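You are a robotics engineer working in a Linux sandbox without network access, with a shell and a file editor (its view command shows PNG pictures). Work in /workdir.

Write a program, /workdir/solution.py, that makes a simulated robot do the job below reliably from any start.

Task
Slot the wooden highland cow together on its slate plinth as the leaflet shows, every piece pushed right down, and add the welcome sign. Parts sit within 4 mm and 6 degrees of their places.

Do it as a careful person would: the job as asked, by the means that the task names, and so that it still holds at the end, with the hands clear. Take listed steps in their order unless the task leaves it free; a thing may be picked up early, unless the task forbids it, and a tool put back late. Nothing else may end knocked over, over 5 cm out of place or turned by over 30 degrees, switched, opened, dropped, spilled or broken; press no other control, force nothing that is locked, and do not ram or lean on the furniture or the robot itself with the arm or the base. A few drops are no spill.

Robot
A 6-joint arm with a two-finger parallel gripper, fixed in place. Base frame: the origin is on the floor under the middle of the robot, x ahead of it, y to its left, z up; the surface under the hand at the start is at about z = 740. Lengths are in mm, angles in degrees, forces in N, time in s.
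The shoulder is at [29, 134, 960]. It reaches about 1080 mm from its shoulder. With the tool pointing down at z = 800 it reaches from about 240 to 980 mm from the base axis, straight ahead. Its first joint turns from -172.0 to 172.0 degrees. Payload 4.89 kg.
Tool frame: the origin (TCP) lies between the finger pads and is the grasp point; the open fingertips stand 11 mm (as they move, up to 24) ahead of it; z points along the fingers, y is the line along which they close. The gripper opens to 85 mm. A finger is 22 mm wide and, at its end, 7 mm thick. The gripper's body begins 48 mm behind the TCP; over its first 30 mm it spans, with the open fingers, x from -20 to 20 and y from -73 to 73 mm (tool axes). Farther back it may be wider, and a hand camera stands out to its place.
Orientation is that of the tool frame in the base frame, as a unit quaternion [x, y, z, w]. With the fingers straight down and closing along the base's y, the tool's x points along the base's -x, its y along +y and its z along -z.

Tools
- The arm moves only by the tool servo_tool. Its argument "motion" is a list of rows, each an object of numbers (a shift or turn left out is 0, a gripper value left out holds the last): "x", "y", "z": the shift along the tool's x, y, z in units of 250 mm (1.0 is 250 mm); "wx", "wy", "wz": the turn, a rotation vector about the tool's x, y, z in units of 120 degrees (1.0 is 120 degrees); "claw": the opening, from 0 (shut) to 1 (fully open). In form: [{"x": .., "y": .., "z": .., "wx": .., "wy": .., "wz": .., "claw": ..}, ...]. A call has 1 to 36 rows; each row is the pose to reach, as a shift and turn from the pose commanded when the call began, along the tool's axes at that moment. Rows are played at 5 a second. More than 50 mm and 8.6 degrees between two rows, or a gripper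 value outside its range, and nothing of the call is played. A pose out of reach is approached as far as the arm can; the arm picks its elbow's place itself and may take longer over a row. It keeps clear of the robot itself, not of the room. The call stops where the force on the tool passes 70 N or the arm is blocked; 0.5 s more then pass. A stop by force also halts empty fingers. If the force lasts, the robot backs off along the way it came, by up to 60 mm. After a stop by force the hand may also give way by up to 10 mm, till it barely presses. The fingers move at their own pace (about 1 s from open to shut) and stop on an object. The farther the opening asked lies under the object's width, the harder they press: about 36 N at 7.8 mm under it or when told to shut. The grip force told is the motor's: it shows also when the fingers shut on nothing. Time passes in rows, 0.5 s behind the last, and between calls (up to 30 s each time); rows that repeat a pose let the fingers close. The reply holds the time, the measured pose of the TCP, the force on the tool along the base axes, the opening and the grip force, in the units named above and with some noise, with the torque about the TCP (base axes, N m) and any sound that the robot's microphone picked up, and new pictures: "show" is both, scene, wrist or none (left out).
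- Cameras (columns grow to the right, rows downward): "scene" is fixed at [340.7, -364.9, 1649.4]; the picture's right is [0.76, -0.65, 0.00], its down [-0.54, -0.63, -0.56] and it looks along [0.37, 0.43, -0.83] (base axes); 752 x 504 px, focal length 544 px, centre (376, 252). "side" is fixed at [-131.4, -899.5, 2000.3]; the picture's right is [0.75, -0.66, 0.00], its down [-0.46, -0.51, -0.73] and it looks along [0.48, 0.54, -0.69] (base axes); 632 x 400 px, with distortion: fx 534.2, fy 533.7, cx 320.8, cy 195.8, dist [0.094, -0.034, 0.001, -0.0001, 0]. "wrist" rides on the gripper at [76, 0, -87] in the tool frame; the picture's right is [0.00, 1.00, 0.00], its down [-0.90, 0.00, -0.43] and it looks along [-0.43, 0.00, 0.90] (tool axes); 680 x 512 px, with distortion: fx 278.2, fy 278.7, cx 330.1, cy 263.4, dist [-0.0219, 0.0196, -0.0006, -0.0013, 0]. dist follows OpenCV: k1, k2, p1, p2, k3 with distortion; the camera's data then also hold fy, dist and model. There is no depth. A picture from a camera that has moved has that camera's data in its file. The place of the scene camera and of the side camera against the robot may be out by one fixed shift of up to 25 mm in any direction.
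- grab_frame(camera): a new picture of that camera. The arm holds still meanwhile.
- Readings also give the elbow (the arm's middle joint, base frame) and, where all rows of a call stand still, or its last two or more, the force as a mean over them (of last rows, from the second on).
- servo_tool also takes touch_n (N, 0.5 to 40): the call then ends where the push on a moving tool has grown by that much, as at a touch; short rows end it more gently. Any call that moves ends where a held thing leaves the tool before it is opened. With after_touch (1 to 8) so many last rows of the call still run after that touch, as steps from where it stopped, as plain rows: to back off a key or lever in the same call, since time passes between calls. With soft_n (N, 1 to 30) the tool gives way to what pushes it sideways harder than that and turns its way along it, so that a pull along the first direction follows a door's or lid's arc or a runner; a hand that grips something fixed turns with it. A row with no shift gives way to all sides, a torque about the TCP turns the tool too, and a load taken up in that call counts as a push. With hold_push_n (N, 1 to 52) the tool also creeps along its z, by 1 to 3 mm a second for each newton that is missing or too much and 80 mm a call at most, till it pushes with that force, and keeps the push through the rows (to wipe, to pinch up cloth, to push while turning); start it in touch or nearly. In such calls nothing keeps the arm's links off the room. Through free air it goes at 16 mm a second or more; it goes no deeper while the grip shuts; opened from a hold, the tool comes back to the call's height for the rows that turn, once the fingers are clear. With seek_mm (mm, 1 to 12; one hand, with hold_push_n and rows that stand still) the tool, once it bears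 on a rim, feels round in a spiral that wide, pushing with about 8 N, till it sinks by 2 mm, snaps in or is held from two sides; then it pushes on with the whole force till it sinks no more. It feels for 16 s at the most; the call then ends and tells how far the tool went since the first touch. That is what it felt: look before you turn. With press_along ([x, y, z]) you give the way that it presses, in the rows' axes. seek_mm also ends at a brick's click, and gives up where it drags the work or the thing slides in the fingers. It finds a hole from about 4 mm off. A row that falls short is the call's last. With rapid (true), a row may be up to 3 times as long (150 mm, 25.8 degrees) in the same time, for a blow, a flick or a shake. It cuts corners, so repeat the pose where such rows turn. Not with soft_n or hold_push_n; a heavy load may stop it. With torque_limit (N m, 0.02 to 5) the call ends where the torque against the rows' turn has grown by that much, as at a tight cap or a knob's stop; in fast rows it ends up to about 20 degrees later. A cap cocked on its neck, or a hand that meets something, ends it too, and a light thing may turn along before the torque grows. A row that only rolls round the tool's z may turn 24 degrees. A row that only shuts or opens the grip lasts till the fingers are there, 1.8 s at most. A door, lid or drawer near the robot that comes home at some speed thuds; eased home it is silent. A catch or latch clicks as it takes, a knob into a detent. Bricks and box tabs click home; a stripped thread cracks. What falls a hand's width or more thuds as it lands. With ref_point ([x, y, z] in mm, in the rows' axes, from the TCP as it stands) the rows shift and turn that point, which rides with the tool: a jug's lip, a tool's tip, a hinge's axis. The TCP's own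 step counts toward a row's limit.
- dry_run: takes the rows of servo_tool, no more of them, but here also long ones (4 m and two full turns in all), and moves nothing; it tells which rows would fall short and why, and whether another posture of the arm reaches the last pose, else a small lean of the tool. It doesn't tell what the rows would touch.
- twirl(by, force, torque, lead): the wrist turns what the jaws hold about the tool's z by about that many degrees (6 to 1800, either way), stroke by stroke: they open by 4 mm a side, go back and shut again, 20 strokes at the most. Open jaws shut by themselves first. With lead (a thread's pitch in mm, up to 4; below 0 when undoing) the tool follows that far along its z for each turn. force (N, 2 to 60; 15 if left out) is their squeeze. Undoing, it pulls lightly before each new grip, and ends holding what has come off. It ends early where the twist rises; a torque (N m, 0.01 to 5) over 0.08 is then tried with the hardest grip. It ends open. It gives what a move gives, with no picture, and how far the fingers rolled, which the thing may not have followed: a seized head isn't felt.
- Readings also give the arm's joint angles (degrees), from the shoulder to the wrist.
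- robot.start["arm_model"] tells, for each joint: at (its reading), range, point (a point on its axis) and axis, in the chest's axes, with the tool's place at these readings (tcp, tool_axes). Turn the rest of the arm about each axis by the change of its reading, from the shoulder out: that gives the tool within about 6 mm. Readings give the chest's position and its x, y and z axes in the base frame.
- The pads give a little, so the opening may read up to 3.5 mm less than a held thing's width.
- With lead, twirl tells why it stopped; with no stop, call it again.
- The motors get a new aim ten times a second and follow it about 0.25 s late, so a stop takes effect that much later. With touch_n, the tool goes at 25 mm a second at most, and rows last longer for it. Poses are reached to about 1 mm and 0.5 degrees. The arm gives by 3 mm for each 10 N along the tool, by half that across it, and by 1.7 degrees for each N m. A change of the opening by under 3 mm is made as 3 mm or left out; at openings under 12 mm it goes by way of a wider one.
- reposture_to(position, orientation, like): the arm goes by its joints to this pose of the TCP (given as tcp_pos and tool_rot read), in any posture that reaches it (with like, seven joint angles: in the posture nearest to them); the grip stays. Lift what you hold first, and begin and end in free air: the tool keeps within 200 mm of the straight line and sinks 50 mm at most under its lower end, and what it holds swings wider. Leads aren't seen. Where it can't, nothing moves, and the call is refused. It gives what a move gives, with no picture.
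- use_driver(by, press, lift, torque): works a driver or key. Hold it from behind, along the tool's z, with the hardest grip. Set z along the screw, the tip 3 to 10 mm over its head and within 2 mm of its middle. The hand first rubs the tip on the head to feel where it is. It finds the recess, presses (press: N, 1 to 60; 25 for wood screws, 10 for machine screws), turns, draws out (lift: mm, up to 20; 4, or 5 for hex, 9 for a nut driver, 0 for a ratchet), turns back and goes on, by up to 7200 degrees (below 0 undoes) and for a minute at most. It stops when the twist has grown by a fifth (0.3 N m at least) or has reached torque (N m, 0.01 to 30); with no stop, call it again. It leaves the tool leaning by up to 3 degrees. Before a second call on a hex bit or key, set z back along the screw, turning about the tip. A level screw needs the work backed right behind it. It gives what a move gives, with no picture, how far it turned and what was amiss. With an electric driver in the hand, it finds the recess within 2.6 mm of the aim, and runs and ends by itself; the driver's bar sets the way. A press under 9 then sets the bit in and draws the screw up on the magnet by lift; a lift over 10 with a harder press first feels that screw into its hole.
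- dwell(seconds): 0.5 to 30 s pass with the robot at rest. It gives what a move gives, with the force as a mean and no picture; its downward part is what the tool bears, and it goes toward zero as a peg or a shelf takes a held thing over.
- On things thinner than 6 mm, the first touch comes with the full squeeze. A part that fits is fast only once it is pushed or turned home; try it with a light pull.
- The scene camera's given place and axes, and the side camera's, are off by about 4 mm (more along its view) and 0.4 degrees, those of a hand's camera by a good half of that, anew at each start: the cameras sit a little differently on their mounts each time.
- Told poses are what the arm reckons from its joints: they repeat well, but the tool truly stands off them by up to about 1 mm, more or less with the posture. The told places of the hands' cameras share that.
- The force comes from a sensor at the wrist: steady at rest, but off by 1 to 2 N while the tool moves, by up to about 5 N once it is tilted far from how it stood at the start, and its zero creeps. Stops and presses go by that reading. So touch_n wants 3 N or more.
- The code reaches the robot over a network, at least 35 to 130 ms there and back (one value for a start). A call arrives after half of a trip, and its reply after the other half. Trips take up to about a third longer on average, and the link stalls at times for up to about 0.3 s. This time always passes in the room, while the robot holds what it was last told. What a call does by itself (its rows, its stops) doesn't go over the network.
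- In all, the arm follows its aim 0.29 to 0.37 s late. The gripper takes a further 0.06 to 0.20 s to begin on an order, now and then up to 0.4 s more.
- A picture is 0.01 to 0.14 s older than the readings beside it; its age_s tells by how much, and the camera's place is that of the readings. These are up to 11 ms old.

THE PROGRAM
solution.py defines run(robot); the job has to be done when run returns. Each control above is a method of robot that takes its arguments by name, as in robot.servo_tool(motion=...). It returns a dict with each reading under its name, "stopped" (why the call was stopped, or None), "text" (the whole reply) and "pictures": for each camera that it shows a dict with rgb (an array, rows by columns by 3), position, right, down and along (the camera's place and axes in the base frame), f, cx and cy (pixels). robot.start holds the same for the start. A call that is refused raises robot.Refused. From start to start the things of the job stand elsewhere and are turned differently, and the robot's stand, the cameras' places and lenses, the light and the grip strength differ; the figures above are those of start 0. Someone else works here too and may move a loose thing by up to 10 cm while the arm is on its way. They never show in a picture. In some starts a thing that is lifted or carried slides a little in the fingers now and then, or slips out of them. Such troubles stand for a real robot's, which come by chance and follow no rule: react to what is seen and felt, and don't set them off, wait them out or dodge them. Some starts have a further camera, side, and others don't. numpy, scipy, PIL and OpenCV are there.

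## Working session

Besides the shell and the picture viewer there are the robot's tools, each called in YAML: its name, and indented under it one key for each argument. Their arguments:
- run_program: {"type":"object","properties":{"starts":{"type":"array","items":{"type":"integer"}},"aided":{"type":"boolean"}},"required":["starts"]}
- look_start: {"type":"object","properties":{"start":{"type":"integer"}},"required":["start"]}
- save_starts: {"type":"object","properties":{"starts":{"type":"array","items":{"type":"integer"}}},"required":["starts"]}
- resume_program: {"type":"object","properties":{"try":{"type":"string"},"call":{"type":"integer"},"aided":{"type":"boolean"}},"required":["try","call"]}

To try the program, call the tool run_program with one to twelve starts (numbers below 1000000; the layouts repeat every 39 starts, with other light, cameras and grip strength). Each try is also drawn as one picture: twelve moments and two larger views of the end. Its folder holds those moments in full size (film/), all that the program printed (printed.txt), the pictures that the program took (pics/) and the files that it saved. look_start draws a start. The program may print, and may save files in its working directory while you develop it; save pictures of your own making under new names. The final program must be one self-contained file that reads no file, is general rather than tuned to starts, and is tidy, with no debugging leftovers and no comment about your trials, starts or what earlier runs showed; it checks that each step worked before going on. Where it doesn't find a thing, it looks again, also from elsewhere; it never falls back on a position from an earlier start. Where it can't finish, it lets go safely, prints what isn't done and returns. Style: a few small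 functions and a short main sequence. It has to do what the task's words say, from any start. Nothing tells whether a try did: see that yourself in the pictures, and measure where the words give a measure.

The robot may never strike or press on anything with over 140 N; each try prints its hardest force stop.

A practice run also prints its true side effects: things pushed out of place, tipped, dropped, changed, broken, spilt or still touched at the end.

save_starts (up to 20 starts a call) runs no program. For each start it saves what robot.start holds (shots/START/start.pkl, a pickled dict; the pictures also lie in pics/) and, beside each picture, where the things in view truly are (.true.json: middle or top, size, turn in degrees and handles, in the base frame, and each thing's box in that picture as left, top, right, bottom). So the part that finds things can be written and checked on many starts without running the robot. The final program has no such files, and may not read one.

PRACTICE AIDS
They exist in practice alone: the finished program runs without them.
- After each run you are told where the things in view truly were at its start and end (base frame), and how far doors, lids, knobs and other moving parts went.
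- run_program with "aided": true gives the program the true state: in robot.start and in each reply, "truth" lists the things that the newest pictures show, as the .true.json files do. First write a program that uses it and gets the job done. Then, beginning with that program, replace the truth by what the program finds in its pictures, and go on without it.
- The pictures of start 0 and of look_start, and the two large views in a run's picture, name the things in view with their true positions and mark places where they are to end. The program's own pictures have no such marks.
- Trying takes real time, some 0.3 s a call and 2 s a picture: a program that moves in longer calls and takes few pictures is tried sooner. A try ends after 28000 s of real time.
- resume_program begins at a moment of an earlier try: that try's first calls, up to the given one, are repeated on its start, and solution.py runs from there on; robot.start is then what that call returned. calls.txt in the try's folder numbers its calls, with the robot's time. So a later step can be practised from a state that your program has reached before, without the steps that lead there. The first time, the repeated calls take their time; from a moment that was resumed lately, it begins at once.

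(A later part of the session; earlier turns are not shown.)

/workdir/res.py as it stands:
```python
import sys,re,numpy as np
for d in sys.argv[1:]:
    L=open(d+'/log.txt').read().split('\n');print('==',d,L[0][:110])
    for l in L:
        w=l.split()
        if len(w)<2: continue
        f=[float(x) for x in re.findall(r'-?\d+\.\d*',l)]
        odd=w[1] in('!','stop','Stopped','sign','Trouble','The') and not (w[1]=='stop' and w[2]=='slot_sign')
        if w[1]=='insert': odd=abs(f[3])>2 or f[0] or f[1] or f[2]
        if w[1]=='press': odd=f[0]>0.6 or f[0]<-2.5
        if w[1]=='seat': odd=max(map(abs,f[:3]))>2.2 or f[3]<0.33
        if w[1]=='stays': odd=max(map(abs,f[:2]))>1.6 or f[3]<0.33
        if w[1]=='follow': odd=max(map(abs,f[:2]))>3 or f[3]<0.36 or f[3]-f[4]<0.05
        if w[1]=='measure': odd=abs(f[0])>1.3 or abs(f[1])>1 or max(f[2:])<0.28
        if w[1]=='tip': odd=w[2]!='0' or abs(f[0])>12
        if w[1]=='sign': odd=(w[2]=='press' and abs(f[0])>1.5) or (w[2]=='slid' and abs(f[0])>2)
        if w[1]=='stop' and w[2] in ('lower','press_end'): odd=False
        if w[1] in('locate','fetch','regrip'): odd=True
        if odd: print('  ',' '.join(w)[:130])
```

run_program:
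  starts: [165,173,214,215,216,217,233,205,220,227,229,197]
  aided: true

```text
start 165: the program ran to its end; ended at 779 s after 387 calls; force stops 0; side effects: none; picture: runs/043_start165/film.png
truly, at the start (base frame, mm): large rib middle [770.0, 448.0, 794.0], turned -8.0 degrees; pair of legs middle [765.0, 414.0, 790.0], turned -8.0 degrees; cow face middle [760.0, 380.0, 780.0], turned -8.0 degrees; small rib middle [755.0, 347.0, 783.0], turned -8.0 degrees; cow muzzle middle [750.0, 313.0, 767.0], turned -8.0 degrees; medium rib middle [745.0, 279.0, 789.0], turned -8.0 degrees; cow tail middle [816.0, -187.0, 778.0], turned -11.0 degrees; medium rib middle [810.0, -220.0, 789.0], turned -11.0 degrees; pair of horns middle [804.0, -254.0, 783.0], turned -11.0 degrees; pair of legs middle [798.0, -287.0, 790.0], turned -11.0 degrees; small rib middle [791.0, -320.0, 783.0], turned -11.0 degrees; cow fringe middle [785.0, -354.0, 769.0], turned -11.0 degrees; large rib middle [779.0, -387.0, 794.0], turned -11.0 degrees; cow backbone middle [949.0, 382.0, 783.0], turned -61.0 degrees; welcome sign middle [959.0, -216.0, 765.0], turned -129.0 degrees; slotted holder middle [798.0, -287.0, 749.0], turned -101.0 degrees
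truly, at the end (base frame, mm): large rib middle [890.0, 52.0, 837.0], turned 0.0 degrees; pair of legs middle [890.0, 88.0, 790.0], turned 0.0 degrees; cow face middle [890.0, 144.0, 854.0], turned 0.0 degrees; small rib middle [890.0, 100.0, 835.0], turned 0.0 degrees; cow muzzle middle [890.0, 186.0, 831.0], turned 0.0 degrees; medium rib middle [890.0, 76.0, 836.0], turned 1.0 degrees; cow tail middle [890.0, -44.0, 838.0], turned 0.0 degrees; medium rib middle [890.0, 4.0, 836.0], turned 0.0 degrees; pair of horns middle [890.0, 123.0, 871.0], turned 0.0 degrees; pair of legs middle [890.0, -8.0, 790.0], turned 0.0 degrees; small rib middle [890.0, -20.0, 835.0], turned 1.0 degrees; cow fringe middle [890.0, 165.0, 869.0], turned 0.0 degrees; large rib middle [890.0, 28.0, 837.0], turned 0.0 degrees; cow backbone middle [890.0, 70.0, 837.0], turned -90.0 degrees; welcome sign middle [834.0, 50.0, 765.0], turned -90.0 degrees; slate plinth middle [890.0, 50.0, 750.0], turned -90.0 degrees
Done

start 173: the program ran to its end; ended at 1061 s after 490 calls; force stops 0; side effects: none; picture: runs/043_start173/film.png
truly, at the start (base frame, mm): large rib middle [858.0, 452.0, 794.0], turned -25.0 degrees; pair of legs middle [843.0, 421.0, 790.0], turned -25.0 degrees; cow face middle [829.0, 390.0, 780.0], turned -25.0 degrees; small rib middle [815.0, 359.0, 783.0], turned -25.0 degrees; cow muzzle middle [801.0, 328.0, 767.0], turned -25.0 degrees; medium rib middle [787.0, 297.0, 789.0], turned -25.0 degrees; cow tail middle [872.0, -91.0, 778.0], turned -26.0 degrees; medium rib middle [857.0, -121.0, 789.0], turned -26.0 degrees; pair of horns middle [842.0, -152.0, 783.0], turned -26.0 degrees; pair of legs middle [827.0, -182.0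, 790.0], turned -26.0 degrees; small rib middle [812.0, -213.0, 783.0], turned -26.0 degrees; cow fringe middle [797.0, -244.0, 769.0], turned -26.0 degrees; large rib middle [783.0, -274.0, 794.0], turned -26.0 degrees; cow backbone middle [972.0, 474.0, 783.0], turned -89.0 degrees; welcome sign middle [971.0, -178.0, 765.0], turned -89.0 degrees; slate plinth middle [890.0, 100.0, 750.0], turned -90.0 degrees
truly, at the end (base frame, mm): large rib middle [890.0, 102.0, 837.0], turned 0.0 degrees; pair of legs middle [890.0, 138.0, 790.0], turned 0.0 degrees; cow face middle [890.0, 194.0, 854.0], turned 0.0 degrees; small rib middle [890.0, 150.0, 835.0], turned 0.0 degrees; cow muzzle middle [890.0, 236.0, 831.0], turned 0.0 degrees; medium rib middle [890.0, 126.0, 836.0], turned 0.0 degrees; cow tail middle [890.0, 6.0, 838.0], turned 0.0 degrees; medium rib middle [890.0, 54.0, 836.0], turned 0.0 degrees; pair of horns middle [890.0, 173.0, 871.0], turned 0.0 degrees; pair of legs middle [890.0, 42.0, 790.0], turned 0.0 degrees; small rib middle [889.0, 30.0, 835.0], turned 0.0 degrees; cow fringe middle [890.0, 215.0, 869.0], turned 0.0 degrees; large rib middle [890.0, 78.0, 837.0], turned 0.0 degrees; cow backbone middle [890.0, 120.0, 837.0], turned -90.0 degrees; welcome sign middle [834.0, 100.0, 765.0], turned 90.0 degrees; slate plinth middle [890.0, 100.0, 750.0], turned -90.0 degrees
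Trouble with the sign: the hand is empty
Done

start 214: the program ran to its end; ended at 706 s after 350 calls; force stops 0; side effects: none; picture: runs/043_start214/film.png
truly, at the start (base frame, mm): large rib middle [674.0, 469.0, 794.0], turned 24.0 degrees; pair of legs middle [688.0, 438.0, 790.0], turned 24.0 degrees; cow face middle [702.0, 407.0, 780.0], turned 24.0 degrees; small rib middle [716.0, 376.0, 783.0], turned 24.0 degrees; cow muzzle middle [730.0, 345.0, 767.0], turned 24.0 degrees; medium rib middle [744.0, 314.0, 789.0], turned 24.0 degrees; cow tail middle [774.0, -142.0, 778.0], turned -21.0 degrees; medium rib middle [761.0, -174.0, 789.0], turned -21.0 degrees; pair of horns middle [749.0, -206.0, 783.0], turned -21.0 degrees; pair of legs middle [737.0, -237.0, 790.0], turned -21.0 degrees; small rib middle [724.0, -269.0, 783.0], turned -21.0 degrees; cow fringe middle [712.0, -301.0, 769.0], turned -21.0 degrees; large rib middle [699.0, -332.0, 794.0], turned -21.0 degrees; cow backbone middle [849.0, 336.0, 783.0], turned -91.0 degrees; welcome sign middle [955.0, -211.0, 765.0], turned -105.0 degrees; slate plinth middle [790.0, 50.0, 750.0], turned -90.0 degrees
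truly, at the end (base frame, mm): large rib middle [790.0, 28.0, 837.0], turned 0.0 degrees; pair of legs middle [790.0, -8.0, 790.0], turned 0.0 degrees; cow face middle [790.0, 144.0, 854.0], turned 0.0 degrees; small rib middle [790.0, 100.0, 835.0], turned 0.0 degrees; cow muzzle middle [790.0, 186.0, 831.0], turned 0.0 degrees; medium rib middle [790.0, 76.0, 836.0], turned 0.0 degrees; cow tail middle [789.0, -44.0, 838.0], turned 0.0 degrees; medium rib middle [789.0, 4.0, 836.0], turned 0.0 degrees; pair of horns middle [790.0, 123.0, 871.0], turned 0.0 degrees; pair of legs middle [790.0, 88.0, 790.0], turned 0.0 degrees; small rib middle [789.0, -20.0, 835.0], turned 0.0 degrees; cow fringe middle [790.0, 165.0, 869.0], turned 0.0 degrees; large rib middle [790.0, 52.0, 837.0], turned 0.0 degrees; cow backbone middle [790.0, 71.0, 837.0], turned -90.0 degrees; welcome sign middle [734.0, 50.0, 765.0], turned -90.0 degrees; slate plinth middle [790.0, 50.0, 750.0], turned -90.0 degrees
Done

start 215: the program ran to its end; ended at 739 s after 354 calls; force stops 0; side effects: none; picture: runs/043_start215/film.png
truly, at the start (base frame, mm): large rib middle [813.0, 467.0, 794.0], turned 1.0 degrees; pair of legs middle [813.0, 433.0, 790.0], turned 1.0 degrees; cow face middle [813.0, 399.0, 780.0], turned 1.0 degrees; small rib middle [814.0, 365.0, 783.0], turned 1.0 degrees; cow muzzle middle [814.0, 331.0, 767.0], turned 1.0 degrees; medium rib middle [814.0, 297.0, 789.0], turned 1.0 degrees; cow tail middle [730.0, -160.0, 778.0], turned 4.0 degrees; medium rib middle [733.0, -194.0, 789.0], turned 4.0 degrees; pair of horns middle [735.0, -228.0, 783.0], turned 4.0 degrees; pair of legs middle [737.0, -262.0, 790.0], turned 4.0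 degrees; small rib middle [740.0, -296.0, 783.0], turned 4.0 degrees; cow fringe middle [742.0, -330.0, 769.0], turned 4.0 degrees; large rib middle [745.0, -364.0, 794.0], turned 4.0 degrees; cow backbone middle [954.0, 242.0, 783.0], turned -88.0 degrees; welcome sign middle [886.0, -247.0, 765.0], turned -98.0 degrees; slate plinth middle [840.0, 50.0, 750.0], turned -90.0 degrees
truly, at the end (base frame, mm): large rib middle [840.0, 52.0, 837.0], turned 0.0 degrees; pair of legs middle [840.0, 88.0, 790.0], turned 0.0 degrees; cow face middle [841.0, 144.0, 854.0], turned 0.0 degrees; small rib middle [840.0, 100.0, 835.0], turned 0.0 degrees; cow muzzle middle [841.0, 186.0, 831.0], turned 2.0 degrees; medium rib middle [840.0, 76.0, 836.0], turned 2.0 degrees; cow tail middle [840.0, -44.0, 838.0], turned 0.0 degrees; medium rib middle [840.0, 4.0, 836.0], turned 0.0 degrees; pair of horns middle [840.0, 123.0, 871.0], turned 0.0 degrees; pair of legs middle [840.0, -8.0, 790.0], turned 0.0 degrees; small rib middle [840.0, -20.0, 835.0], turned 0.0 degrees; cow fringe middle [841.0, 165.0, 869.0], turned 0.0 degrees; large rib middle [840.0, 28.0, 837.0], turned 0.0 degrees; cow backbone middle [840.0, 70.0, 837.0], turned -90.0 degrees; welcome sign middle [784.0, 50.0, 765.0], turned -90.0 degrees; slate plinth middle [840.0, 50.0, 750.0], turned -90.0 degrees
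Done

start 216: the program ran to its end; ended at 710 s after 350 calls; force stops 0; side effects: none; picture: runs/043_start216/film.png
truly, at the start (base frame, mm): large rib middle [790.0, 350.0, 794.0], turned 7.0 degrees; pair of legs middle [794.0, 316.0, 790.0], turned 7.0 degrees; cow face middle [798.0, 282.0, 780.0], turned 7.0 degrees; small rib middle [803.0, 249.0, 783.0], turned 7.0 degrees; cow muzzle middle [807.0, 215.0, 767.0], turned 7.0 degrees; medium rib middle [811.0, 181.0, 789.0], turned 7.0 degrees; cow tail middle [860.0, -218.0, 778.0], turned -7.0 degrees; medium rib middle [855.0, -252.0, 789.0], turned -7.0 degrees; pair of horns middle [851.0, -285.0, 783.0], turned -7.0 degrees; pair of legs middle [847.0, -319.0, 790.0], turned -7.0 degrees; small rib middle [842.0, -353.0, 783.0], turned -7.0 degrees; cow fringe middle [838.0, -387.0, 769.0], turned -7.0 degrees; large rib middle [834.0, -420.0, 794.0], turned -7.0 degrees; cow backbone middle [1050.0, 315.0, 783.0], turned -59.0 degrees; welcome sign middle [1015.0, -270.0, 765.0], turned -90.0 degrees
truly, at the end (base frame, mm): large rib middle [940.0, 2.0, 837.0], turned -1.0 degrees; pair of legs middle [940.0, 38.0, 790.0], turned 0.0 degrees; cow face middle [940.0, 94.0, 854.0], turned 0.0 degrees; small rib middle [941.0, 50.0, 835.0], turned -1.0 degrees; cow muzzle middle [941.0, 136.0, 831.0], turned 0.0 degrees; medium rib middle [940.0, 26.0, 836.0], turned 0.0 degrees; cow tail middle [939.0, -94.0, 838.0], turned 0.0 degrees; medium rib middle [940.0, -46.0, 836.0], turned 0.0 degrees; pair of horns middle [941.0, 73.0, 871.0], turned 0.0 degrees; pair of legs middle [940.0, -58.0, 790.0], turned 0.0 degrees; small rib middle [940.0, -70.0, 835.0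], turned -1.0 degrees; cow fringe middle [941.0, 115.0, 869.0], turned 0.0 degrees; large rib middle [940.0, -22.0, 837.0], turned -1.0 degrees; cow backbone middle [940.0, 21.0, 837.0], turned -90.0 degrees; welcome sign middle [884.0, 0.0, 765.0], turned -90.0 degrees; slate plinth middle [940.0, 0.0, 750.0], turned -90.0 degrees
Done

start 217: the program ran to its end; ended at 720 s after 354 calls; force stops 0; side effects: none; picture: runs/043_start217/film.png
truly, at the start (base frame, mm): large rib middle [814.0, 274.0, 794.0], turned -19.0 degrees; pair of legs middle [803.0, 242.0, 790.0], turned -19.0 degrees; cow face middle [791.0, 210.0, 780.0], turned -19.0 degrees; small rib middle [780.0, 178.0, 783.0], turned -19.0 degrees; cow muzzle middle [769.0, 146.0, 767.0], turned -19.0 degrees; medium rib middle [758.0, 113.0, 789.0], turned -19.0 degrees; cow tail middle [699.0, -334.0, 778.0], turned 28.0 degrees; medium rib middle [715.0, -364.0, 789.0], turned 28.0 degrees; pair of horns middle [732.0, -394.0, 783.0], turned 28.0 degrees; pair of legs middle [748.0, -424.0, 790.0], turned 28.0 degrees; small rib middle [764.0, -454.0, 783.0], turned 28.0 degrees; cow fringe middle [780.0, -484.0, 769.0], turned 28.0 degrees; large rib middle [796.0, -514.0, 794.0], turned 28.0 degrees; cow backbone middle [940.0, 270.0, 783.0], turned -87.0 degrees; welcome sign middle [987.0, -347.0, 765.0], turned -73.0 degrees; slotted holder middle [786.0, 194.0, 749.0], turned -109.0 degrees
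truly, at the end (base frame, mm): large rib middle [840.0, -98.0, 837.0], turned 0.0 degrees; pair of legs middle [840.0, -62.0, 790.0], turned 0.0 degrees; cow face middle [840.0, -6.0, 854.0], turned 0.0 degrees; small rib middle [840.0, -50.0, 835.0], turned -1.0 degrees; cow muzzle middle [840.0, 36.0, 831.0], turned -2.0 degrees; medium rib middle [841.0, -74.0, 836.0], turned 0.0 degrees; cow tail middle [841.0, -194.0, 838.0], turned 1.0 degrees; medium rib middle [840.0, -146.0, 836.0], turned 0.0 degrees; pair of horns middle [840.0, -27.0, 871.0], turned 0.0 degrees; pair of legs middle [840.0, -158.0, 790.0], turned 0.0 degrees; small rib middle [841.0, -170.0, 835.0], turned 0.0 degrees; cow fringe middle [840.0, 15.0, 869.0], turned 0.0 degrees; large rib middle [841.0, -122.0, 837.0], turned 0.0 degrees; cow backbone middle [840.0, -80.0, 837.0], turned -90.0 degrees; welcome sign middle [784.0, -100.0, 765.0], turned -90.0 degrees; slate plinth middle [840.0, -100.0, 750.0], turned -90.0 degrees
Done

start 233: the program ran to its end; ended at 784 s after 381 calls; force stops 0; side effects: none; picture: runs/043_start233/film.png
truly, at the start (base frame, mm): large rib middle [926.0, 299.0, 794.0], turned -35.0 degrees; pair of legs middle [907.0, 271.0, 790.0], turned -35.0 degrees; cow face middle [887.0, 243.0, 780.0], turned -35.0 degrees; small rib middle [868.0, 215.0, 783.0], turned -35.0 degrees; cow muzzle middle [848.0, 187.0, 767.0], turned -35.0 degrees; medium rib middle [829.0, 159.0, 789.0], turned -35.0 degrees; cow tail middle [912.0, -222.0, 778.0], turned -12.0 degrees; medium rib middle [905.0, -255.0, 789.0], turned -12.0 degrees; pair of horns middle [898.0, -288.0, 783.0], turned -12.0 degrees; pair of legs middle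 [891.0, -322.0, 790.0], turned -12.0 degrees; small rib middle [885.0, -355.0, 783.0], turned -12.0 degrees; cow fringe middle [878.0, -388.0, 769.0], turned -12.0 degrees; large rib middle [871.0, -422.0, 794.0], turned -12.0 degrees; cow backbone middle [1018.0, 238.0, 783.0], turned -84.0 degrees; welcome sign middle [1036.0, -354.0, 765.0], turned -109.0 degrees; slate plinth middle [940.0, -50.0, 750.0], turned -90.0 degrees
truly, at the end (base frame, mm): large rib middle [941.0, -48.0, 837.0], turned 0.0 degrees; pair of legs middle [940.0, -12.0, 790.0], turned 0.0 degrees; cow face middle [940.0, 44.0, 854.0], turned 0.0 degrees; small rib middle [941.0, 0.0, 835.0], turned 0.0 degrees; cow muzzle middle [940.0, 86.0, 831.0], turned 0.0 degrees; medium rib middle [940.0, -24.0, 836.0], turned 0.0 degrees; cow tail middle [941.0, -144.0, 838.0], turned 0.0 degrees; medium rib middle [941.0, -96.0, 836.0], turned 0.0 degrees; pair of horns middle [940.0, 23.0, 871.0], turned 0.0 degrees; pair of legs middle [940.0, -108.0, 790.0], turned 0.0 degrees; small rib middle [941.0, -120.0, 835.0], turned 1.0 degrees; cow fringe middle [940.0, 65.0, 869.0], turned 0.0 degrees; large rib middle [940.0, -72.0, 837.0], turned 0.0 degrees; cow backbone middle [940.0, -30.0, 837.0], turned -90.0 degrees; welcome sign middle [884.0, -50.0, 765.0], turned -90.0 degrees; slate plinth middle [940.0, -50.0, 750.0], turned -90.0 degrees
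Trouble with the legs: the hand is empty
Done

start 205: the program ran to its end; ended at 798 s after 395 calls; force stops 0; side effects: none; picture: runs/043_start205/film.png
truly, at the start (base frame, mm): large rib middle [880.0, 401.0, 794.0], turned 11.0 degrees; pair of legs middle [886.0, 368.0, 790.0], turned 11.0 degrees; cow face middle [893.0, 334.0, 780.0], turned 11.0 degrees; small rib middle [899.0, 301.0, 783.0], turned 11.0 degrees; cow muzzle middle [906.0, 268.0, 767.0], turned 11.0 degrees; medium rib middle [912.0, 234.0, 789.0], turned 11.0 degrees; cow tail middle [822.0, -148.0, 778.0], turned 26.0 degrees; medium rib middle [837.0, -178.0, 789.0], turned 26.0 degrees; pair of horns middle [852.0, -209.0, 783.0], turned 26.0 degrees; pair of legs middle [866.0, -240.0, 790.0], turned 26.0 degrees; small rib middle [881.0, -270.0, 783.0], turned 26.0 degrees; cow fringe middle [896.0, -301.0, 769.0], turned 26.0 degrees; large rib middle [911.0, -331.0, 794.0], turned 26.0 degrees; cow backbone middle [1008.0, 325.0, 783.0], turned -84.0 degrees; welcome sign middle [1029.0, -195.0, 765.0], turned -96.0 degrees
truly, at the end (base frame, mm): large rib middle [940.0, 52.0, 837.0], turned -1.0 degrees; pair of legs middle [940.0, 88.0, 790.0], turned 0.0 degrees; cow face middle [941.0, 144.0, 854.0], turned 0.0 degrees; small rib middle [941.0, 100.0, 835.0], turned 0.0 degrees; cow muzzle middle [941.0, 186.0, 831.0], turned 0.0 degrees; medium rib middle [940.0, 76.0, 836.0], turned -1.0 degrees; cow tail middle [939.0, -45.0, 838.0], turned -1.0 degrees; medium rib middle [940.0, 4.0, 836.0], turned 1.0 degrees; pair of horns middle [941.0, 123.0, 871.0], turned -1.0 degrees; pair of legs middle [940.0, -8.0, 790.0], turned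 0.0 degrees; small rib middle [940.0, -20.0, 835.0], turned -1.0 degrees; cow fringe middle [941.0, 164.0, 869.0], turned 0.0 degrees; large rib middle [940.0, 28.0, 837.0], turned 0.0 degrees; cow backbone middle [940.0, 70.0, 837.0], turned -91.0 degrees; welcome sign middle [884.0, 50.0, 765.0], turned -90.0 degrees; slate plinth middle [940.0, 50.0, 750.0], turned -90.0 degrees
Done

start 220: the program ran to its end; ended at 739 s after 355 calls; force stops 0; side effects: none; picture: runs/043_start220/film.png
truly, at the start (base frame, mm): large rib middle [827.0, 436.0, 794.0], turned -7.0 degrees; pair of legs middle [823.0, 402.0, 790.0], turned -7.0 degrees; cow face middle [819.0, 368.0, 780.0], turned -7.0 degrees; small rib middle [815.0, 334.0, 783.0], turned -7.0 degrees; cow muzzle middle [811.0, 301.0, 767.0], turned -7.0 degrees; medium rib middle [807.0, 267.0, 789.0], turned -7.0 degrees; cow tail middle [862.0, -193.0, 778.0], turned -17.0 degrees; medium rib middle [852.0, -225.0, 789.0], turned -17.0 degrees; pair of horns middle [843.0, -258.0, 783.0], turned -17.0 degrees; pair of legs middle [833.0, -290.0, 790.0], turned -17.0 degrees; small rib middle [823.0, -323.0, 783.0], turned -17.0 degrees; cow fringe middle [813.0, -355.0, 769.0], turned -17.0 degrees; large rib middle [803.0, -388.0, 794.0], turned -17.0 degrees; cow backbone middle [963.0, 421.0, 783.0], turned -107.0 degrees; welcome sign middle [1014.0, -222.0, 765.0], turned -110.0 degrees; slotted holder middle [817.0, 351.0, 749.0], turned -97.0 degrees
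truly, at the end (base frame, mm): large rib middle [890.0, 52.0, 837.0], turned 0.0 degrees; pair of legs middle [890.0, 88.0, 790.0], turned 0.0 degrees; cow face middle [890.0, 144.0, 854.0], turned 0.0 degrees; small rib middle [891.0, 100.0, 835.0], turned 0.0 degrees; cow muzzle middle [890.0, 186.0, 831.0], turned -1.0 degrees; medium rib middle [890.0, 76.0, 836.0], turned 0.0 degrees; cow tail middle [890.0, -44.0, 838.0], turned 0.0 degrees; medium rib middle [890.0, 4.0, 836.0], turned 0.0 degrees; pair of horns middle [890.0, 123.0, 871.0], turned 0.0 degrees; pair of legs middle [890.0, -8.0, 790.0], turned 0.0 degrees; small rib middle [890.0, -20.0, 835.0], turned 0.0 degrees; cow fringe middle [890.0, 165.0, 869.0], turned 0.0 degrees; large rib middle [890.0, 28.0, 837.0], turned 0.0 degrees; cow backbone middle [890.0, 71.0, 837.0], turned -90.0 degrees; welcome sign middle [1005.0, -223.0, 765.0], turned -111.0 degrees; slotted holder middle [818.0, 353.0, 749.0], turned -97.0 degrees
Trouble with the sign: the hand is empty
Stopped, as a piece lies where it can not be gripped. Not done: sign

start 227: the program ran to its end; ended at 725 s after 350 calls; force stops 0; side effects: none; picture: runs/043_start227/film.png
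truly, at the start (base frame, mm): large rib middle [838.0, 344.0, 794.0], turned -26.0 degrees; pair of legs middle [823.0, 314.0, 790.0], turned -26.0 degrees; cow face middle [808.0, 283.0, 780.0], turned -26.0 degrees; small rib middle [793.0, 252.0, 783.0], turned -26.0 degrees; medium rib middle [763.0, 191.0, 789.0], turned -26.0 degrees; cow tail middle [763.0, -274.0, 778.0], turned -1.0 degrees; medium rib middle [762.0, -308.0, 789.0], turned -1.0 degrees; pair of horns middle [762.0, -342.0, 783.0], turned -1.0 degrees; pair of legs middle [761.0, -376.0, 790.0], turned -1.0 degrees; small rib middle [760.0, -410.0, 783.0], turned -1.0 degrees; cow fringe middle [759.0, -444.0, 769.0], turned -1.0 degrees; large rib middle [758.0, -477.0, 794.0], turned -1.0 degrees; cow backbone middle [988.0, 312.0, 783.0], turned -98.0 degrees; welcome sign middle [996.0, -357.0, 765.0], turned -93.0 degrees
truly, at the end (base frame, mm): large rib middle [890.0, -48.0, 837.0], turned 0.0 degrees; pair of legs middle [890.0, -12.0, 790.0], turned 0.0 degrees; cow face middle [890.0, 44.0, 854.0], turned 0.0 degrees; small rib middle [890.0, 0.0, 835.0], turned 0.0 degrees; cow muzzle middle [889.0, 86.0, 831.0], turned 1.0 degrees; medium rib middle [890.0, -24.0, 836.0], turned 0.0 degrees; cow tail middle [891.0, -144.0, 838.0], turned -1.0 degrees; medium rib middle [891.0, -96.0, 836.0], turned 0.0 degrees; pair of horns middle [890.0, 23.0, 871.0], turned 0.0 degrees; pair of legs middle [890.0, -108.0, 790.0], turned 0.0 degrees; small rib middle [891.0, -120.0, 835.0], turned 0.0 degrees; cow fringe middle [890.0, 65.0, 869.0], turned 0.0 degrees; large rib middle [890.0, -72.0, 837.0], turned 0.0 degrees; cow backbone middle [890.0, -30.0, 837.0], turned -90.0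 degrees; welcome sign middle [834.0, -50.0, 765.0], turned -90.0 degrees; slate plinth middle [890.0, -50.0, 750.0], turned -90.0 degrees
Done

start 229: the program ran to its end; ended at 694 s after 351 calls; force stops 0; side effects: none; picture: runs/043_start229/film.png
truly, at the start (base frame, mm): large rib middle [733.0, 226.0, 794.0], turned 6.0 degrees; pair of legs middle [736.0, 192.0, 790.0], turned 6.0 degrees; cow face middle [740.0, 158.0, 780.0], turned 6.0 degrees; small rib middle [744.0, 125.0, 783.0], turned 6.0 degrees; cow muzzle middle [747.0, 91.0, 767.0], turned 6.0 degrees; medium rib middle [751.0, 57.0, 789.0], turned 6.0 degrees; cow tail middle [778.0, -262.0, 778.0], turned 29.0 degrees; medium rib middle [794.0, -292.0, 789.0], turned 29.0 degrees; pair of horns middle [810.0, -322.0, 783.0], turned 29.0 degrees; pair of legs middle [827.0, -352.0, 790.0], turned 29.0 degrees; small rib middle [843.0, -382.0, 783.0], turned 29.0 degrees; cow fringe middle [859.0, -411.0, 769.0], turned 29.0 degrees; large rib middle [876.0, -441.0, 794.0], turned 29.0 degrees; cow backbone middle [950.0, 237.0, 783.0], turned -85.0 degrees; welcome sign middle [1019.0, -262.0, 765.0], turned -78.0 degrees; slotted holder middle [742.0, 142.0, 749.0], turned -84.0 degrees
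truly, at the end (base frame, mm): large rib middle [890.0, -48.0, 837.0], turned 0.0 degrees; pair of legs middle [890.0, -12.0, 790.0], turned 0.0 degrees; cow face middle [890.0, 44.0, 854.0], turned 0.0 degrees; small rib middle [890.0, 0.0, 835.0], turned 0.0 degrees; cow muzzle middle [890.0, 86.0, 831.0], turned 0.0 degrees; medium rib middle [890.0, -24.0, 836.0], turned 0.0 degrees; cow tail middle [890.0, -144.0, 838.0], turned 0.0 degrees; medium rib middle [890.0, -96.0, 836.0], turned 0.0 degrees; pair of horns middle [890.0, 23.0, 871.0], turned 0.0 degrees; pair of legs middle [890.0, -108.0, 790.0], turned 0.0 degrees; small rib middle [890.0, -120.0, 835.0], turned 0.0 degrees; cow fringe middle [890.0, 66.0, 869.0], turned 0.0 degrees; large rib middle [890.0, -72.0, 837.0], turned 0.0 degrees; cow backbone middle [890.0, -29.0, 837.0], turned -90.0 degrees; welcome sign middle [834.0, -50.0, 765.0], turned -90.0 degrees; slate plinth middle [890.0, -50.0, 750.0], turned -90.0 degrees
Done

start 197: the program ran to its end; ended at 974 s after 498 calls; force stops 0; side effects: none; picture: runs/043_start197/film.png
truly, at the start (base frame, mm): large rib middle [860.0, 287.0, 794.0], turned -6.0 degrees; pair of legs middle [856.0, 253.0, 790.0], turned -6.0 degrees; cow face middle [853.0, 219.0, 780.0], turned -6.0 degrees; small rib middle [850.0, 185.0, 783.0], turned -6.0 degrees; cow muzzle middle [846.0, 151.0, 767.0], turned -6.0 degrees; medium rib middle [843.0, 117.0, 789.0], turned -6.0 degrees; cow tail middle [783.0, -291.0, 778.0], turned 15.0 degrees; medium rib middle [792.0, -323.0, 789.0], turned 15.0 degrees; pair of horns middle [801.0, -356.0, 783.0], turned 15.0 degrees; pair of legs middle [810.0, -389.0,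 790.0], turned 15.0 degrees; small rib middle [819.0, -422.0, 783.0], turned 15.0 degrees; cow fringe middle [828.0, -455.0, 769.0], turned 15.0 degrees; large rib middle [837.0, -487.0, 794.0], turned 15.0 degrees; cow backbone middle [980.0, 259.0, 783.0], turned -89.0 degrees; welcome sign middle [968.0, -346.0, 765.0], turned -83.0 degrees
truly, at the end (base frame, mm): large rib middle [890.0, -98.0, 837.0], turned 0.0 degrees; pair of legs middle [890.0, -62.0, 790.0], turned 0.0 degrees; cow face middle [890.0, -6.0, 854.0], turned 0.0 degrees; small rib middle [890.0, -50.0, 835.0], turned -1.0 degrees; cow muzzle middle [890.0, 36.0, 831.0], turned 0.0 degrees; medium rib middle [890.0, -74.0, 836.0], turned 0.0 degrees; cow tail middle [889.0, -194.0, 838.0], turned 0.0 degrees; medium rib middle [889.0, -146.0, 836.0], turned -3.0 degrees; pair of horns middle [890.0, -27.0, 871.0], turned 0.0 degrees; pair of legs middle [889.0, -158.0, 790.0], turned 0.0 degrees; small rib middle [889.0, -170.0, 835.0], turned -1.0 degrees; cow fringe middle [890.0, 15.0, 869.0], turned 0.0 degrees; large rib middle [890.0, -122.0, 837.0], turned 0.0 degrees; cow backbone middle [890.0, -80.0, 837.0], turned -90.0 degrees; welcome sign middle [834.0, -100.0, 765.0], turned -90.0 degrees; slate plinth middle [890.0, -100.0, 750.0], turned -90.0 degrees
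Trouble with the legs: the hand is empty
Trouble with the sign: stuck over its seat
Trouble with the sign: stuck over its seat
Done
```

```bash
cd /workdir; tail -22 runs/043_start220/log.txt | cut -c1-220; echo; python res.py runs/043_start165 runs/043_start205 runs/043_start173 runs/043_start233 | cut -c1-200;  sed -n '/sign/,$p' runs/043_start197/log.txt | cut -c1-200
```

```text
#300  press fringe -0.80 [0.1, 0.4, 0.6]
#304  seat fringe [0.22 0.16 0.77] 0.48
#306  follow rack [ 0.16 -0.28  0.06] 0.78 0.61
#306  measure tail [ 0.06 -0.23] 0.38
#308  stays rack [ 0.24 -0.32 -0.11] 0.77
#309  tip 0 x 0.00 tilt 0.00
#310  grip tail 6.00
#313  stays plinth [0.27 0.52 0.08] 0.51
#315  insert tail [0. 0. 0.] -0.10 [0.2, 0.0, 0.1]
#321  press tail -1.10 [0.2, -0.2, 0.6]
#325  seat tail [-0.13  0.27  0.58] 0.47
#327  follow sign's holder [0.48 0.6  0.02] 0.62 0.26
#327  measure sign [-0.03 -0.25] 0.60
#329  stays sign's holder [-0.22 -0.25 -0.18] 0.50
#331  tip 16 x 38.00 tilt -0.00
#332  grip sign 6.30
#333   stop pick [979.8, -250.4, 821.3] 0.00 [0.2, -0.4, 1.1] stopped in row 5: the held thing left the tool; the commanded pose is 
#333 Trouble with the sign: the hand is empty
#355  locate sign [1004 -221  766] 0.47 None | [1007 -222  764] 0.35 sign's holder | [1058  -39  777] 0.28 None | [833  51 764] 0.12 plinth | up 0.01
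#355  fetch 0
#355  fetch drag False
#355 Stopped, as a piece lies where it can not be gripped. Not done: sign

== runs/043_start165 #22  arrange ('plinth', [891, 49], 0.68)
   #30 follow rack [-0.07 -0.05 -0.07] 0.41 0.36
   #48 seat legs [-0.28 -0.04 4.84] 0.34
   #69 tip -16 x 0.00 tilt -0.00
   #77 insert backbone [0. 0. 0.] 2.10 [-1.1, 0.4, 3.6]
   #176 tip 0 x -17.00 tilt 0.00
   #197 tip 0 x -17.00 tilt 0.00
   #204 insert small rib [0. 0. 0.] 41.80 [-0.8, 0.3, 7.6]
   #208 insert small rib [0. 1.5 0. ] 41.60 [-0.4, 0.6, 7.6]
   #212 insert small rib [ 0. -1.5 0. ] 41.60 [-0.2, 0.8, 7.0]
   #216 regrip 0 2.90
   #225 insert small rib [0. 0. 0.] 42.50 [-0.7, 0.5, 7.4]
   #229 insert small rib [0. 1.5 0. ] 42.70 [-0.6, 0.4, 7.4]
   #233 insert small rib [ 0. -1.5 0. ] 42.70 [-0.1, 0.1, 8.1]
   #237 insert small rib [0. 0. 1.2] 10.70 [1.2, 0.6, 6.6]
   #294 tip 0 x -17.00 tilt 0.00
   #358 tip 2 x 38.00 tilt -0.00
== runs/043_start205 #22  arrange ('plinth', [940, 51], 0.4)
   #30 follow rack [ 0.13 -0.48 -0.39] 0.42 0.38
   #69 tip -22 x 0.00 tilt -0.00
   #160 insert medium rib [0. 0. 0.] 6.03 [-0.7, 0.5, 7.3]
   #175 tip 0 x -17.00 tilt 0.00
   #182 insert small rib [0. 0. 0.] 43.20 [0.5, 0.3, 7.4]
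   #186 insert small rib [0. 1.5 0. ] 43.10 [-0.8, 0.3, 7.1]
   #190 insert small rib [ 0. -1.5 0. ] 43.20 [-0.6, -0.1, 7.2]
   #195 regrip 0 5.40
   #204 insert small rib [0. 0. 0.] 39.00 [0.3, 0.8, 7.0]
   #208 insert small rib [0. 1.5 0. ] 38.80 [-1.2, 0.4, 6.8]
   #212 insert small rib [ 0. -1.5 0. ] 38.80 [-2.1, 0.9, 7.7]
   #216 insert small rib [0. 0. 1.2] 38.90 [0.1, 0.1, 6.8]
   #220 insert small rib [ 0. 0. -1.2] 37.70 [1.6, 0.6, 5.6]
   #224 insert small rib [3.5 0. 0. ] 9.80 [-1.2, 0.1, 7.5]
   #239 tip 0 x -17.00 tilt 0.00
   #276 seat horns [ 0.18 -0.1 2.28] 0.54
   #302 tip 0 x -17.00 tilt 0.00
   #366 tip 20 x 38.00 tilt -0.00
   #373 sign slid 3.44
== runs/043_start173 #22  arrange ('plinth', [889, 99], 0.53)
   #69 tip -23 x -48.00 tilt -0.00
   #174 tip 0 x -17.00 tilt 0.00
   #195 tip 0 x -17.00 tilt 0.00
   #202 insert small rib [0. 0. 0.] 42.20 [0.3, 0.1, 7.1]
   #206 insert small rib [0. 1.5 0. ] 42.30 [0.5, 0.3, 7.0]
   #210 insert small rib [ 0. -1.5 0. ] 42.20 [-0.8, 0.1, 7.4]
   #215 regrip 0 3.80
   #280 tip 0 x -17.00 tilt 0.00
   #344 tip 6 x 38.00 tilt -0.00
   #351 Trouble with the sign: the hand is empty
   #373 locate sign [769 92 743] 0.75 None | [769 92 743] 0.71 None | [ 969 -176 764] 0.15 sign's holder | [832 98 764] 0.12 plinth |
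   #373 fetch 120 axis [-0. -0. -1.] at [ 0. 0.59 19. ] 50.00 to None [661.91 99.1 762.86] [ 0. -0. -1.]
   #411 locate sign [661 99 743] 0.72 None | [661 99 743] 0.67 None | [ 969 -172 764] 0.15 sign's holder | [832 95 764] 0.13 plinth |
   #411 fetch 172 axis [ 1. -0.01 0. ] at [ 0. -0. 27.58] 16 to rack [ 780.04 -276.18 797.7 ] [ 0. -0. -1.]
   #434 insert sign [0. 0. 0.] 3.80 [-1.2, 1.2, 7.6]
   #440 measure sign [ 2.81 -0.75] 0.60
   #443 tip 0 x 38.00 tilt -0.00
== runs/043_start233 #21  arrange ('plinth', [943, -48], 0.51)
   #55 stop rise [890.8, -322.8, 946.4] 0.00 [-0.5, -0.6, -0.5] stopped in row 2: the held thing left the tool; the commanded pose is
   #55 Trouble with the legs: the hand is empty
   #77 locate legs [ 903 -320 793] 0.43 rack | [947 -28 762] 0.09 None | [ 939 -103 793] 0.07 plinth | up -0.09
   #79 measure legs [10.78 -5.2 ] 0.47
   #98 tip -19 x 0.00 tilt -0.00
   #147 insert large rib [0. 0. 0.] 6.89 [-1.1, -0.9, 7.8]
   #204 tip 0 x -17.00 tilt 0.00
   #225 tip 0 x -17.00 tilt 0.00
   #262 seat horns [0.32 0.15 2.82] 0.64
   #287 stays rack [-3.03 0.3 0.21] 0.64
   #288 tip 0 x -17.00 tilt 0.00
   #352 tip 34 x 38.00 tilt -0.00
   #359 sign slid 2.74
#27  arrange ("backbone's holder", [980, 224], 0.55) ("sign's holder", [966, -344], 0.66)
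#27  plinth [888.79 -99.5 ] -0.03 mount [-0.8   2.04  2.81  0.03 -0.01  0.01]
#27  edge [-232.36    0.      0.      0.      0.      0.03] [0.35, 0.39, 0.53]
#30  follow rack [-0.13 -0.22 -0.07] 0.46 0.40
#33  follow rack [-0.02  0.09 -0.07] 0.46 0.38
#35  follow rack [ 0.32 -0.16  0.01] 0.57 0.27
#35  measure legs [ 0.11 -0.15] 0.45
#37  stays rack [0.18 0.06 0.01] 0.53
#38  tip 0 x 0.00 tilt 0.00
#39  grip legs 5.90
#42  stays plinth [ 0.03 -0.13  0.03] 0.77
#44  insert legs [0. 0. 0.] -0.10 [0.3, -0.6, 0.1]
#48  seat legs [-0.07  2.3   0.87] 0.50
#50  follow rack [ 0.02 -0.16  0.07] 0.57 0.25
#50  measure legs [0.09 0.01] 0.46
#52  stays rack [ 0.34  0.12 -0.03] 0.55
#53  tip 0 x 0.00 tilt 0.00
#54  grip legs 5.90
#55   stop pick [809.0, -388.4, 859.0] 0.00 [-0.4, 0.4, -0.5] stopped in row 5: the held thing left the tool; the commanded pose is 
#55 Trouble with the legs: the hand is empty
#77  locate legs [ 809 -389  793] 0.42 rack | [893 -54 799] 0.16 None | [ 887 -157  793] 0.05 plinth | up 0.03
#79  follow rack [-0.19 -0.05 -0.07] 0.53 0.24
#79  measure legs [0.44 1.5 ] 0.46
#81  stays rack [0.54 0.1  0.08] 0.54
#82  tip 0 x 0.00 tilt 0.00
#83  grip legs 5.90
#86  stays plinth [-0.08 -0.07 -0.08] 0.62
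#88  insert legs [0. 0. 0.] 0.50 [-0.1, 0.3, 1.9]
#92  seat legs [-0.32  0.6   0.95] 0.53
#94  follow backbone's holder [-0.03  0.04 -0.02] 0.58 0.42
#94  measure backbone [-0.01  0.26] 0.54
#96  stays backbone's holder [-0.25  0.01  0.1 ] 0.58
#98  tip -10 x 0.00 tilt -0.00
#99  grip backbone 5.90
#102  stays plinth [ 0.01 -0.08 -0.05] 0.61
#104  insert backbone [0. 0. 0.] 0.40 [0.0, 0.4, 0.5]
#110  press backbone -0.70 [-1.0, 0.5, 8.8]
#114  seat backbone [-0.35  0.06  1.24] 0.60
#116  follow rack [ 0.34 -0.51 -0.  ] 0.60 0.29
#116  measure large rib [-0.   -0.12] 0.53
#118  stays rack [ 0.4  -0.06 -0.09] 0.56
#119  tip 0 x 0.00 tilt 0.00
#120  grip large rib 5.90
#123  stays plinth [-0.36 -0.03 -0.07] 0.60
#125  insert large rib [0. 0. 0.] -0.10 [-0.9, 0.4, 0.4]
#131  press large rib -0.70 [-0.6, 0.1, 9.2]
#135  seat large rib [-0.39 -0.14  0.7 ] 0.53
#137  follow rack [ 0.29  0.62 -0.05] 0.55 0.24
#137  measure large rib [-0.19  0.2 ] 0.57
#139  stays rack [ 0.21 -0.06  0.13] 0.54
#140  tip 0 x 0.00 tilt 6.00
#141  grip large rib 5.90
#144  stays plinth [-0.33 -0.17 -0.07] 0.60
#146  insert large rib [0. 0. 0.] 0.28 [-0.6, 0.0, -0.1]
#152  press large rib -0.60 [-0.6, 0.6, 8.1]
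#156  seat large rib [ 0.07 -0.03  0.43] 0.58
#158  follow rack [-0.22  0.8  -0.02] 0.62 0.32
#158  measure medium rib [-0.19  0.23] 0.40
#160  stays rack [0.45 0.13 0.28] 0.60
#161  tip 0 x 0.00 tilt 0.00
#162  grip medium rib 5.90
#165  stays plinth [-0.09 -0.14 -0.01] 0.59
#167  insert medium rib [0. 0. 0.] 0.00 [-0.8, 0.3, 0.6]
#173  press medium rib -1.00 [-0.8, 0.8, 8.7]
#177  seat medium rib [ 0.5  -0.17  0.87] 0.53
#179  follow rack [-0.09 -0.35  0.07] 0.61 0.32
#179  measure medium rib [-0.08 -0.25] 0.37
#181  stays rack [ 0.4  -0.28 -0.12] 0.62
#182  tip 0 x 0.00 tilt 0.00
#183  grip medium rib 5.90
#186  stays plinth [ 0.24 -0.09 -0.04] 0.60
#188  insert medium rib [0. 0. 0.] -0.10 [-0.8, 0.5, 0.1]
#194  press medium rib -0.80 [-0.6, 0.1, 8.2]
#198  seat medium rib [-0.37 -0.07  0.52] 0.56
#200  follow rack [-0.12 -0.15 -0.02] 0.71 0.44
#200  measure small rib [0.22 0.1 ] 0.43
#202  stays rack [0.59 0.07 0.02] 0.70
#203  tip 0 x -17.00 tilt 0.00
#204  grip small rib 5.90
#207  stays plinth [ 0.06 -0.43 -0.23] 0.57
#209  insert small rib [0. 0. 0.] 0.40 [-1.4, -0.3, 0.7]
#215  press small rib -0.60 [-0.6, 0.1, 1.3]
#219  seat small rib [0.01 0.07 0.26] 0.54
#221  follow rack [-0.18  0.4  -0.07] 0.69 0.38
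#221  measure small rib [0.31 0.12] 0.41
#223  stays rack [0.71 0.12 0.05] 0.62
#224  tip 0 x -17.00 tilt 0.00
#225  grip small rib 5.90
#228  stays plinth [-0.01  0.02  0.08] 0.60
#230  insert small rib [0. 0. 0.] 0.50 [-1.1, 0.3, 0.8]
#236  press small rib -0.60 [-0.1, -0.3, 1.5]
#240  seat small rib [0.57 0.35 0.56] 0.57
#242  follow rack [0.12 0.1  0.02] 0.73 0.43
#242  measure horns [0.85 0.04] 0.61
#244  stays rack [ 0.31 -0.17 -0.08] 0.69
#245  tip 0 x 0.00 tilt 0.00
#246  grip horns 5.90
#249  stays plinth [ 0.06 -0.48  0.12] 0.52
#251  insert horns [0. 0. 0.] -0.10 [-1.3, -0.1, 0.8]
#257  press horns -0.30 [-1.1, 0.0, 2.5]
#261  seat horns [0.15 0.1  2.52] 0.62
#263  follow rack [ 0.02 -0.04 -0.01] 0.78 0.46
#263  measure face [0.11 0.09] 0.53
#265  stays rack [ 0.26 -0.01 -0.02] 0.74
#266  tip 0 x 0.00 tilt 0.00
#267  grip face 5.90
#270  stays plinth [-0.12 -0.19  0.07] 0.55
#272  insert face [0. 0. 0.] -0.10 [-1.2, -0.1, 0.4]
#278  press face -0.80 [-1.5, -0.1, 2.5]
#282  seat face [0.15 0.09 0.93] 0.62
#284  follow rack [-0.18 -0.12 -0.  ] 0.81 0.57
#284  measure muzzle [-0.03  0.24] 0.47
#286  stays rack [0.84 0.51 0.13] 0.75
#287  tip 0 x -17.00 tilt 0.00
#288  grip muzzle 5.90
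#291  stays plinth [ 0.22 -0.83 -0.06] 0.56
#293  insert muzzle [0. 0. 0.] -0.20 [-1.0, 0.2, 0.8]
#299  press muzzle -0.70 [-1.7, 0.1, 2.0]
#303  seat muzzle [ 0.78  0.09 -0.08] 0.61
#305  follow rack [ 0.17  0.53 -0.04] 0.72 0.54
#305  measure fringe [-0.65  0.28] 0.49
#307  stays rack [0.45 0.03 0.09] 0.67
#308  tip 0 x 0.00 tilt 0.00
#309  grip fringe 5.90
#312  stays plinth [ 0.09 -0.34 -0.34] 0.55
#314  insert fringe [0. 0. 0.] 0.00 [-1.0, -0.6, 0.6]
#320  press fringe -0.80 [-1.5, 0.3, 1.4]
#324  seat fringe [ 0.64 -0.01  0.9 ] 0.50
#326  follow rack [-0.21  0.3  -0.02] 0.82 0.64
#326  measure tail [0.06 0.02] 0.42
#328  stays rack [ 0.25 -0.41 -0.01] 0.82
#329  tip 0 x 0.00 tilt 0.00
#330  grip tail 5.90
#333  stays plinth [ 0.2   0.46 -0.23] 0.52
#335  insert tail [0. 0. 0.] 0.10 [-1.3, 0.1, 0.8]
#341  press tail -0.60 [-1.1, -0.5, 2.1]
#345  seat tail [-0.47  0.45  0.51] 0.48
#347  follow sign's holder [ 0.17  0.03 -0.07] 0.67 0.39
#347  measure sign [-0.05 -0.26] 0.63
#349  stays sign's holder [-0.49  0.32 -0.09] 0.49
#351  tip 22 x 38.00 tilt -0.00
#352  grip sign 6.20
#355  stays plinth [ 0.4   0.43 -0.1 ] 0.57
#358   stop slot_sign [809.6, -138.0, 809.4] 5.90 [-0.5, -0.8, 0.6] stopped in row 12: the force on the tool changed by as much as was ask
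#358  sign slid 2.14
#361   stop slot_sign [817.1, -137.5, 807.9] 5.90 [-1.2, 1.0, 0.3] stopped in row 7: the force on the tool changed by as much as was aske
#362  sign wedge [-57.39   0.06  18.15] [1.2, 0.2, 3.6]
#365   stop slot_sign [816.4, -137.6, 807.6] 5.90 [-1.5, 0.1, 0.1] stopped in row 7: the force on the tool changed by as much as was aske
#366  sign wedge [-58.06  -0.03  18.24] [1.7, 2.2, 3.1]
#369   stop slot_sign [816.8, -136.5, 807.5] 5.90 [-0.8, -0.4, 0.4] stopped in row 6: the force on the tool changed by as much as was aske
#370  sign wedge [-57.82   0.9   17.96] [2.3, -0.1, 3.4]
#373   stop slot_sign [816.3, -138.2, 808.4] 5.90 [-0.7, 0.4, 1.0] stopped in row 7: the force on the tool changed by as much as was aske
#374  sign wedge [-58.17  -0.37  18.95] [0.3, 2.4, 5.7]
#377   stop slot_sign [816.1, -137.6, 808.0] 5.90 [-0.2, -0.2, 0.7] stopped in row 6: the force on the tool changed by as much as was aske
#378  sign wedge [-58.39  -0.24  18.35] [3.5, 1.8, 5.1]
#381   stop slot_sign [816.0, -133.5, 808.4] 5.90 [-0.3, -0.2, 1.3] stopped in row 7: the force on the tool changed by as much as was aske
#382  sign wedge [-58.41   4.    18.92] [1.9, -0.2, 5.2]
#384 Trouble with the sign: stuck over its seat
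#389  stays rack [ 0.23  0.29 -0.07] 0.85
#391   stop lower [747.6, -308.7, 810.7] 5.90 [-0.9, -0.2, 2.0] stopped in row 11: the force on the tool changed by as much as was ask
#395  insert sign [0. 0. 0.] 1.12 [-1.1, 0.5, 2.5]
#401  follow rack [ 0.04  0.32 -0.  ] 0.77 0.58
#401  measure sign [ 2.38 -0.03] 0.63
#403  stays rack [ 0.24 -0.08  0.03] 0.83
#404  tip 0 x 38.00 tilt -0.00
#405  grip sign 5.90
#408  stays plinth [ 0.37  0.29 -0.14] 0.57
#411   stop slot_sign [810.1, -137.7, 813.0] 5.90 [-1.0, -0.4, 1.3] stopped in row 9: the force on the tool changed by as much as was aske
#411  sign slid 5.74
#414   stop slot_sign [814.8, -137.4, 816.3] 5.90 [-1.2, -0.7, -0.2] stopped in row 4: the force on the tool changed by as much as was aske
#415  sign wedge [-58.53   0.03  19.06] [-0.2, -0.4, 6.7]
#418   stop slot_sign [814.9, -137.4, 814.4] 5.90 [-0.9, 0.1, -0.5] stopped in row 5: the force on the tool changed by as much as was aske
#419  sign wedge [-59.36  -0.12  19.66] [1.0, -0.8, 6.3]
#422   stop slot_sign [815.0, -135.8, 813.0] 5.90 [-0.9, 0.1, 0.4] stopped in row 6: the force on the tool changed by as much as was aske
#423  sign wedge [-58.37   1.31  18.03] [1.8, -0.5, 3.1]
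#426   stop slot_sign [815.5, -138.7, 810.5] 5.90 [-1.2, -0.2, 1.3] stopped in row 7: the force on the tool changed by as much as was aske
#427  sign wedge [-57.78  -1.32  17.83] [1.2, -0.2, 4.2]
#430   stop slot_sign [814.5, -137.3, 810.2] 5.90 [-0.1, -0.5, 0.1] stopped in row 7: the force on the tool changed by as much as was aske
#431  sign wedge [-58.33   0.21  17.77] [1.5, -1.5, 2.9]
#434   stop slot_sign [815.1, -134.1, 813.0] 5.90 [-1.3, -0.6, 0.2] stopped in row 6: the force on the tool changed by as much as was aske
#435  sign wedge [-58.26   3.9   18.71] [0.0, -0.9, 5.0]
#437 Trouble with the sign: stuck over its seat
#442  stays rack [ 0.35  0.04 -0.07] 0.85
#444   stop lower [748.2, -307.7, 811.8] 5.90 [-1.3, 0.3, 1.7] stopped in row 12: the force on the tool changed by as much as was ask
#448  insert sign [0. 0. 0.] -0.11 [-1.2, 0.0, 0.8]
#454  follow rack [ 0.07  0.11 -0.02] 0.77 0.57
#454  measure sign [1.96 0.42] 0.63
#456  stays rack [ 0.8  -0.02  0.01] 0.81
#457  tip 0 x 38.00 tilt -0.00
#458  grip sign 5.90
#461  stays plinth [ 0.12  0.33 -0.12] 0.57
#464   stop slot_sign [810.0, -137.1, 806.5] 5.90 [-0.5, -0.7, 0.8] stopped in row 14: the force on the tool changed by as much as was ask
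#464  sign slid -0.76
#467   stop slot_sign [817.8, -137.7, 805.6] 5.90 [-1.0, -1.0, 0.2] stopped in row 7: the force on the tool changed by as much as was aske
#468  sign wedge [-57.48   0.05  18.68] [0.8, -1.7, 3.8]
#471   stop slot_sign [817.2, -137.7, 805.4] 5.90 [-0.6, -1.6, -0.5] stopped in row 7: the force on the tool changed by as much as was aske
#472  sign wedge [-57.7   -0.04  18.53] [1.8, -1.6, 4.1]
#475   stop slot_sign [817.8, -136.7, 805.0] 5.90 [-0.6, -0.1, 0.5] stopped in row 7: the force on the tool changed by as much as was aske
#476  sign wedge [-58.03   1.26  18.85] [1.6, -0.3, 5.1]
#479   stop slot_sign [817.8, -138.9, 802.4] 5.90 [-0.3, -0.2, 1.1] stopped in row 7: the force on the tool changed by as much as was aske
#480  sign wedge [-57.76  -1.1   16.59] [6.5, -0.8, 0.3]
#488   stop press_end [816.9, -138.0, 801.5] 0.00 [-0.2, -0.2, -0.3] stopped in row 13: the force on the tool changed by as much as was ask
#488  sign press -38 -0.08 [-0.2, -0.2, -0.3]
#492   stop press_end [816.8, -62.0, 801.1] 0.00 [-0.3, -0.8, 0.1] stopped in row 13: the force on the tool changed by as much as was ask
#492  sign press 38 -0.48 [-0.3, -0.8, 0.1]
#497  seat sign [-0.01 -0.17  0.74] 0.53
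#497 Done
```

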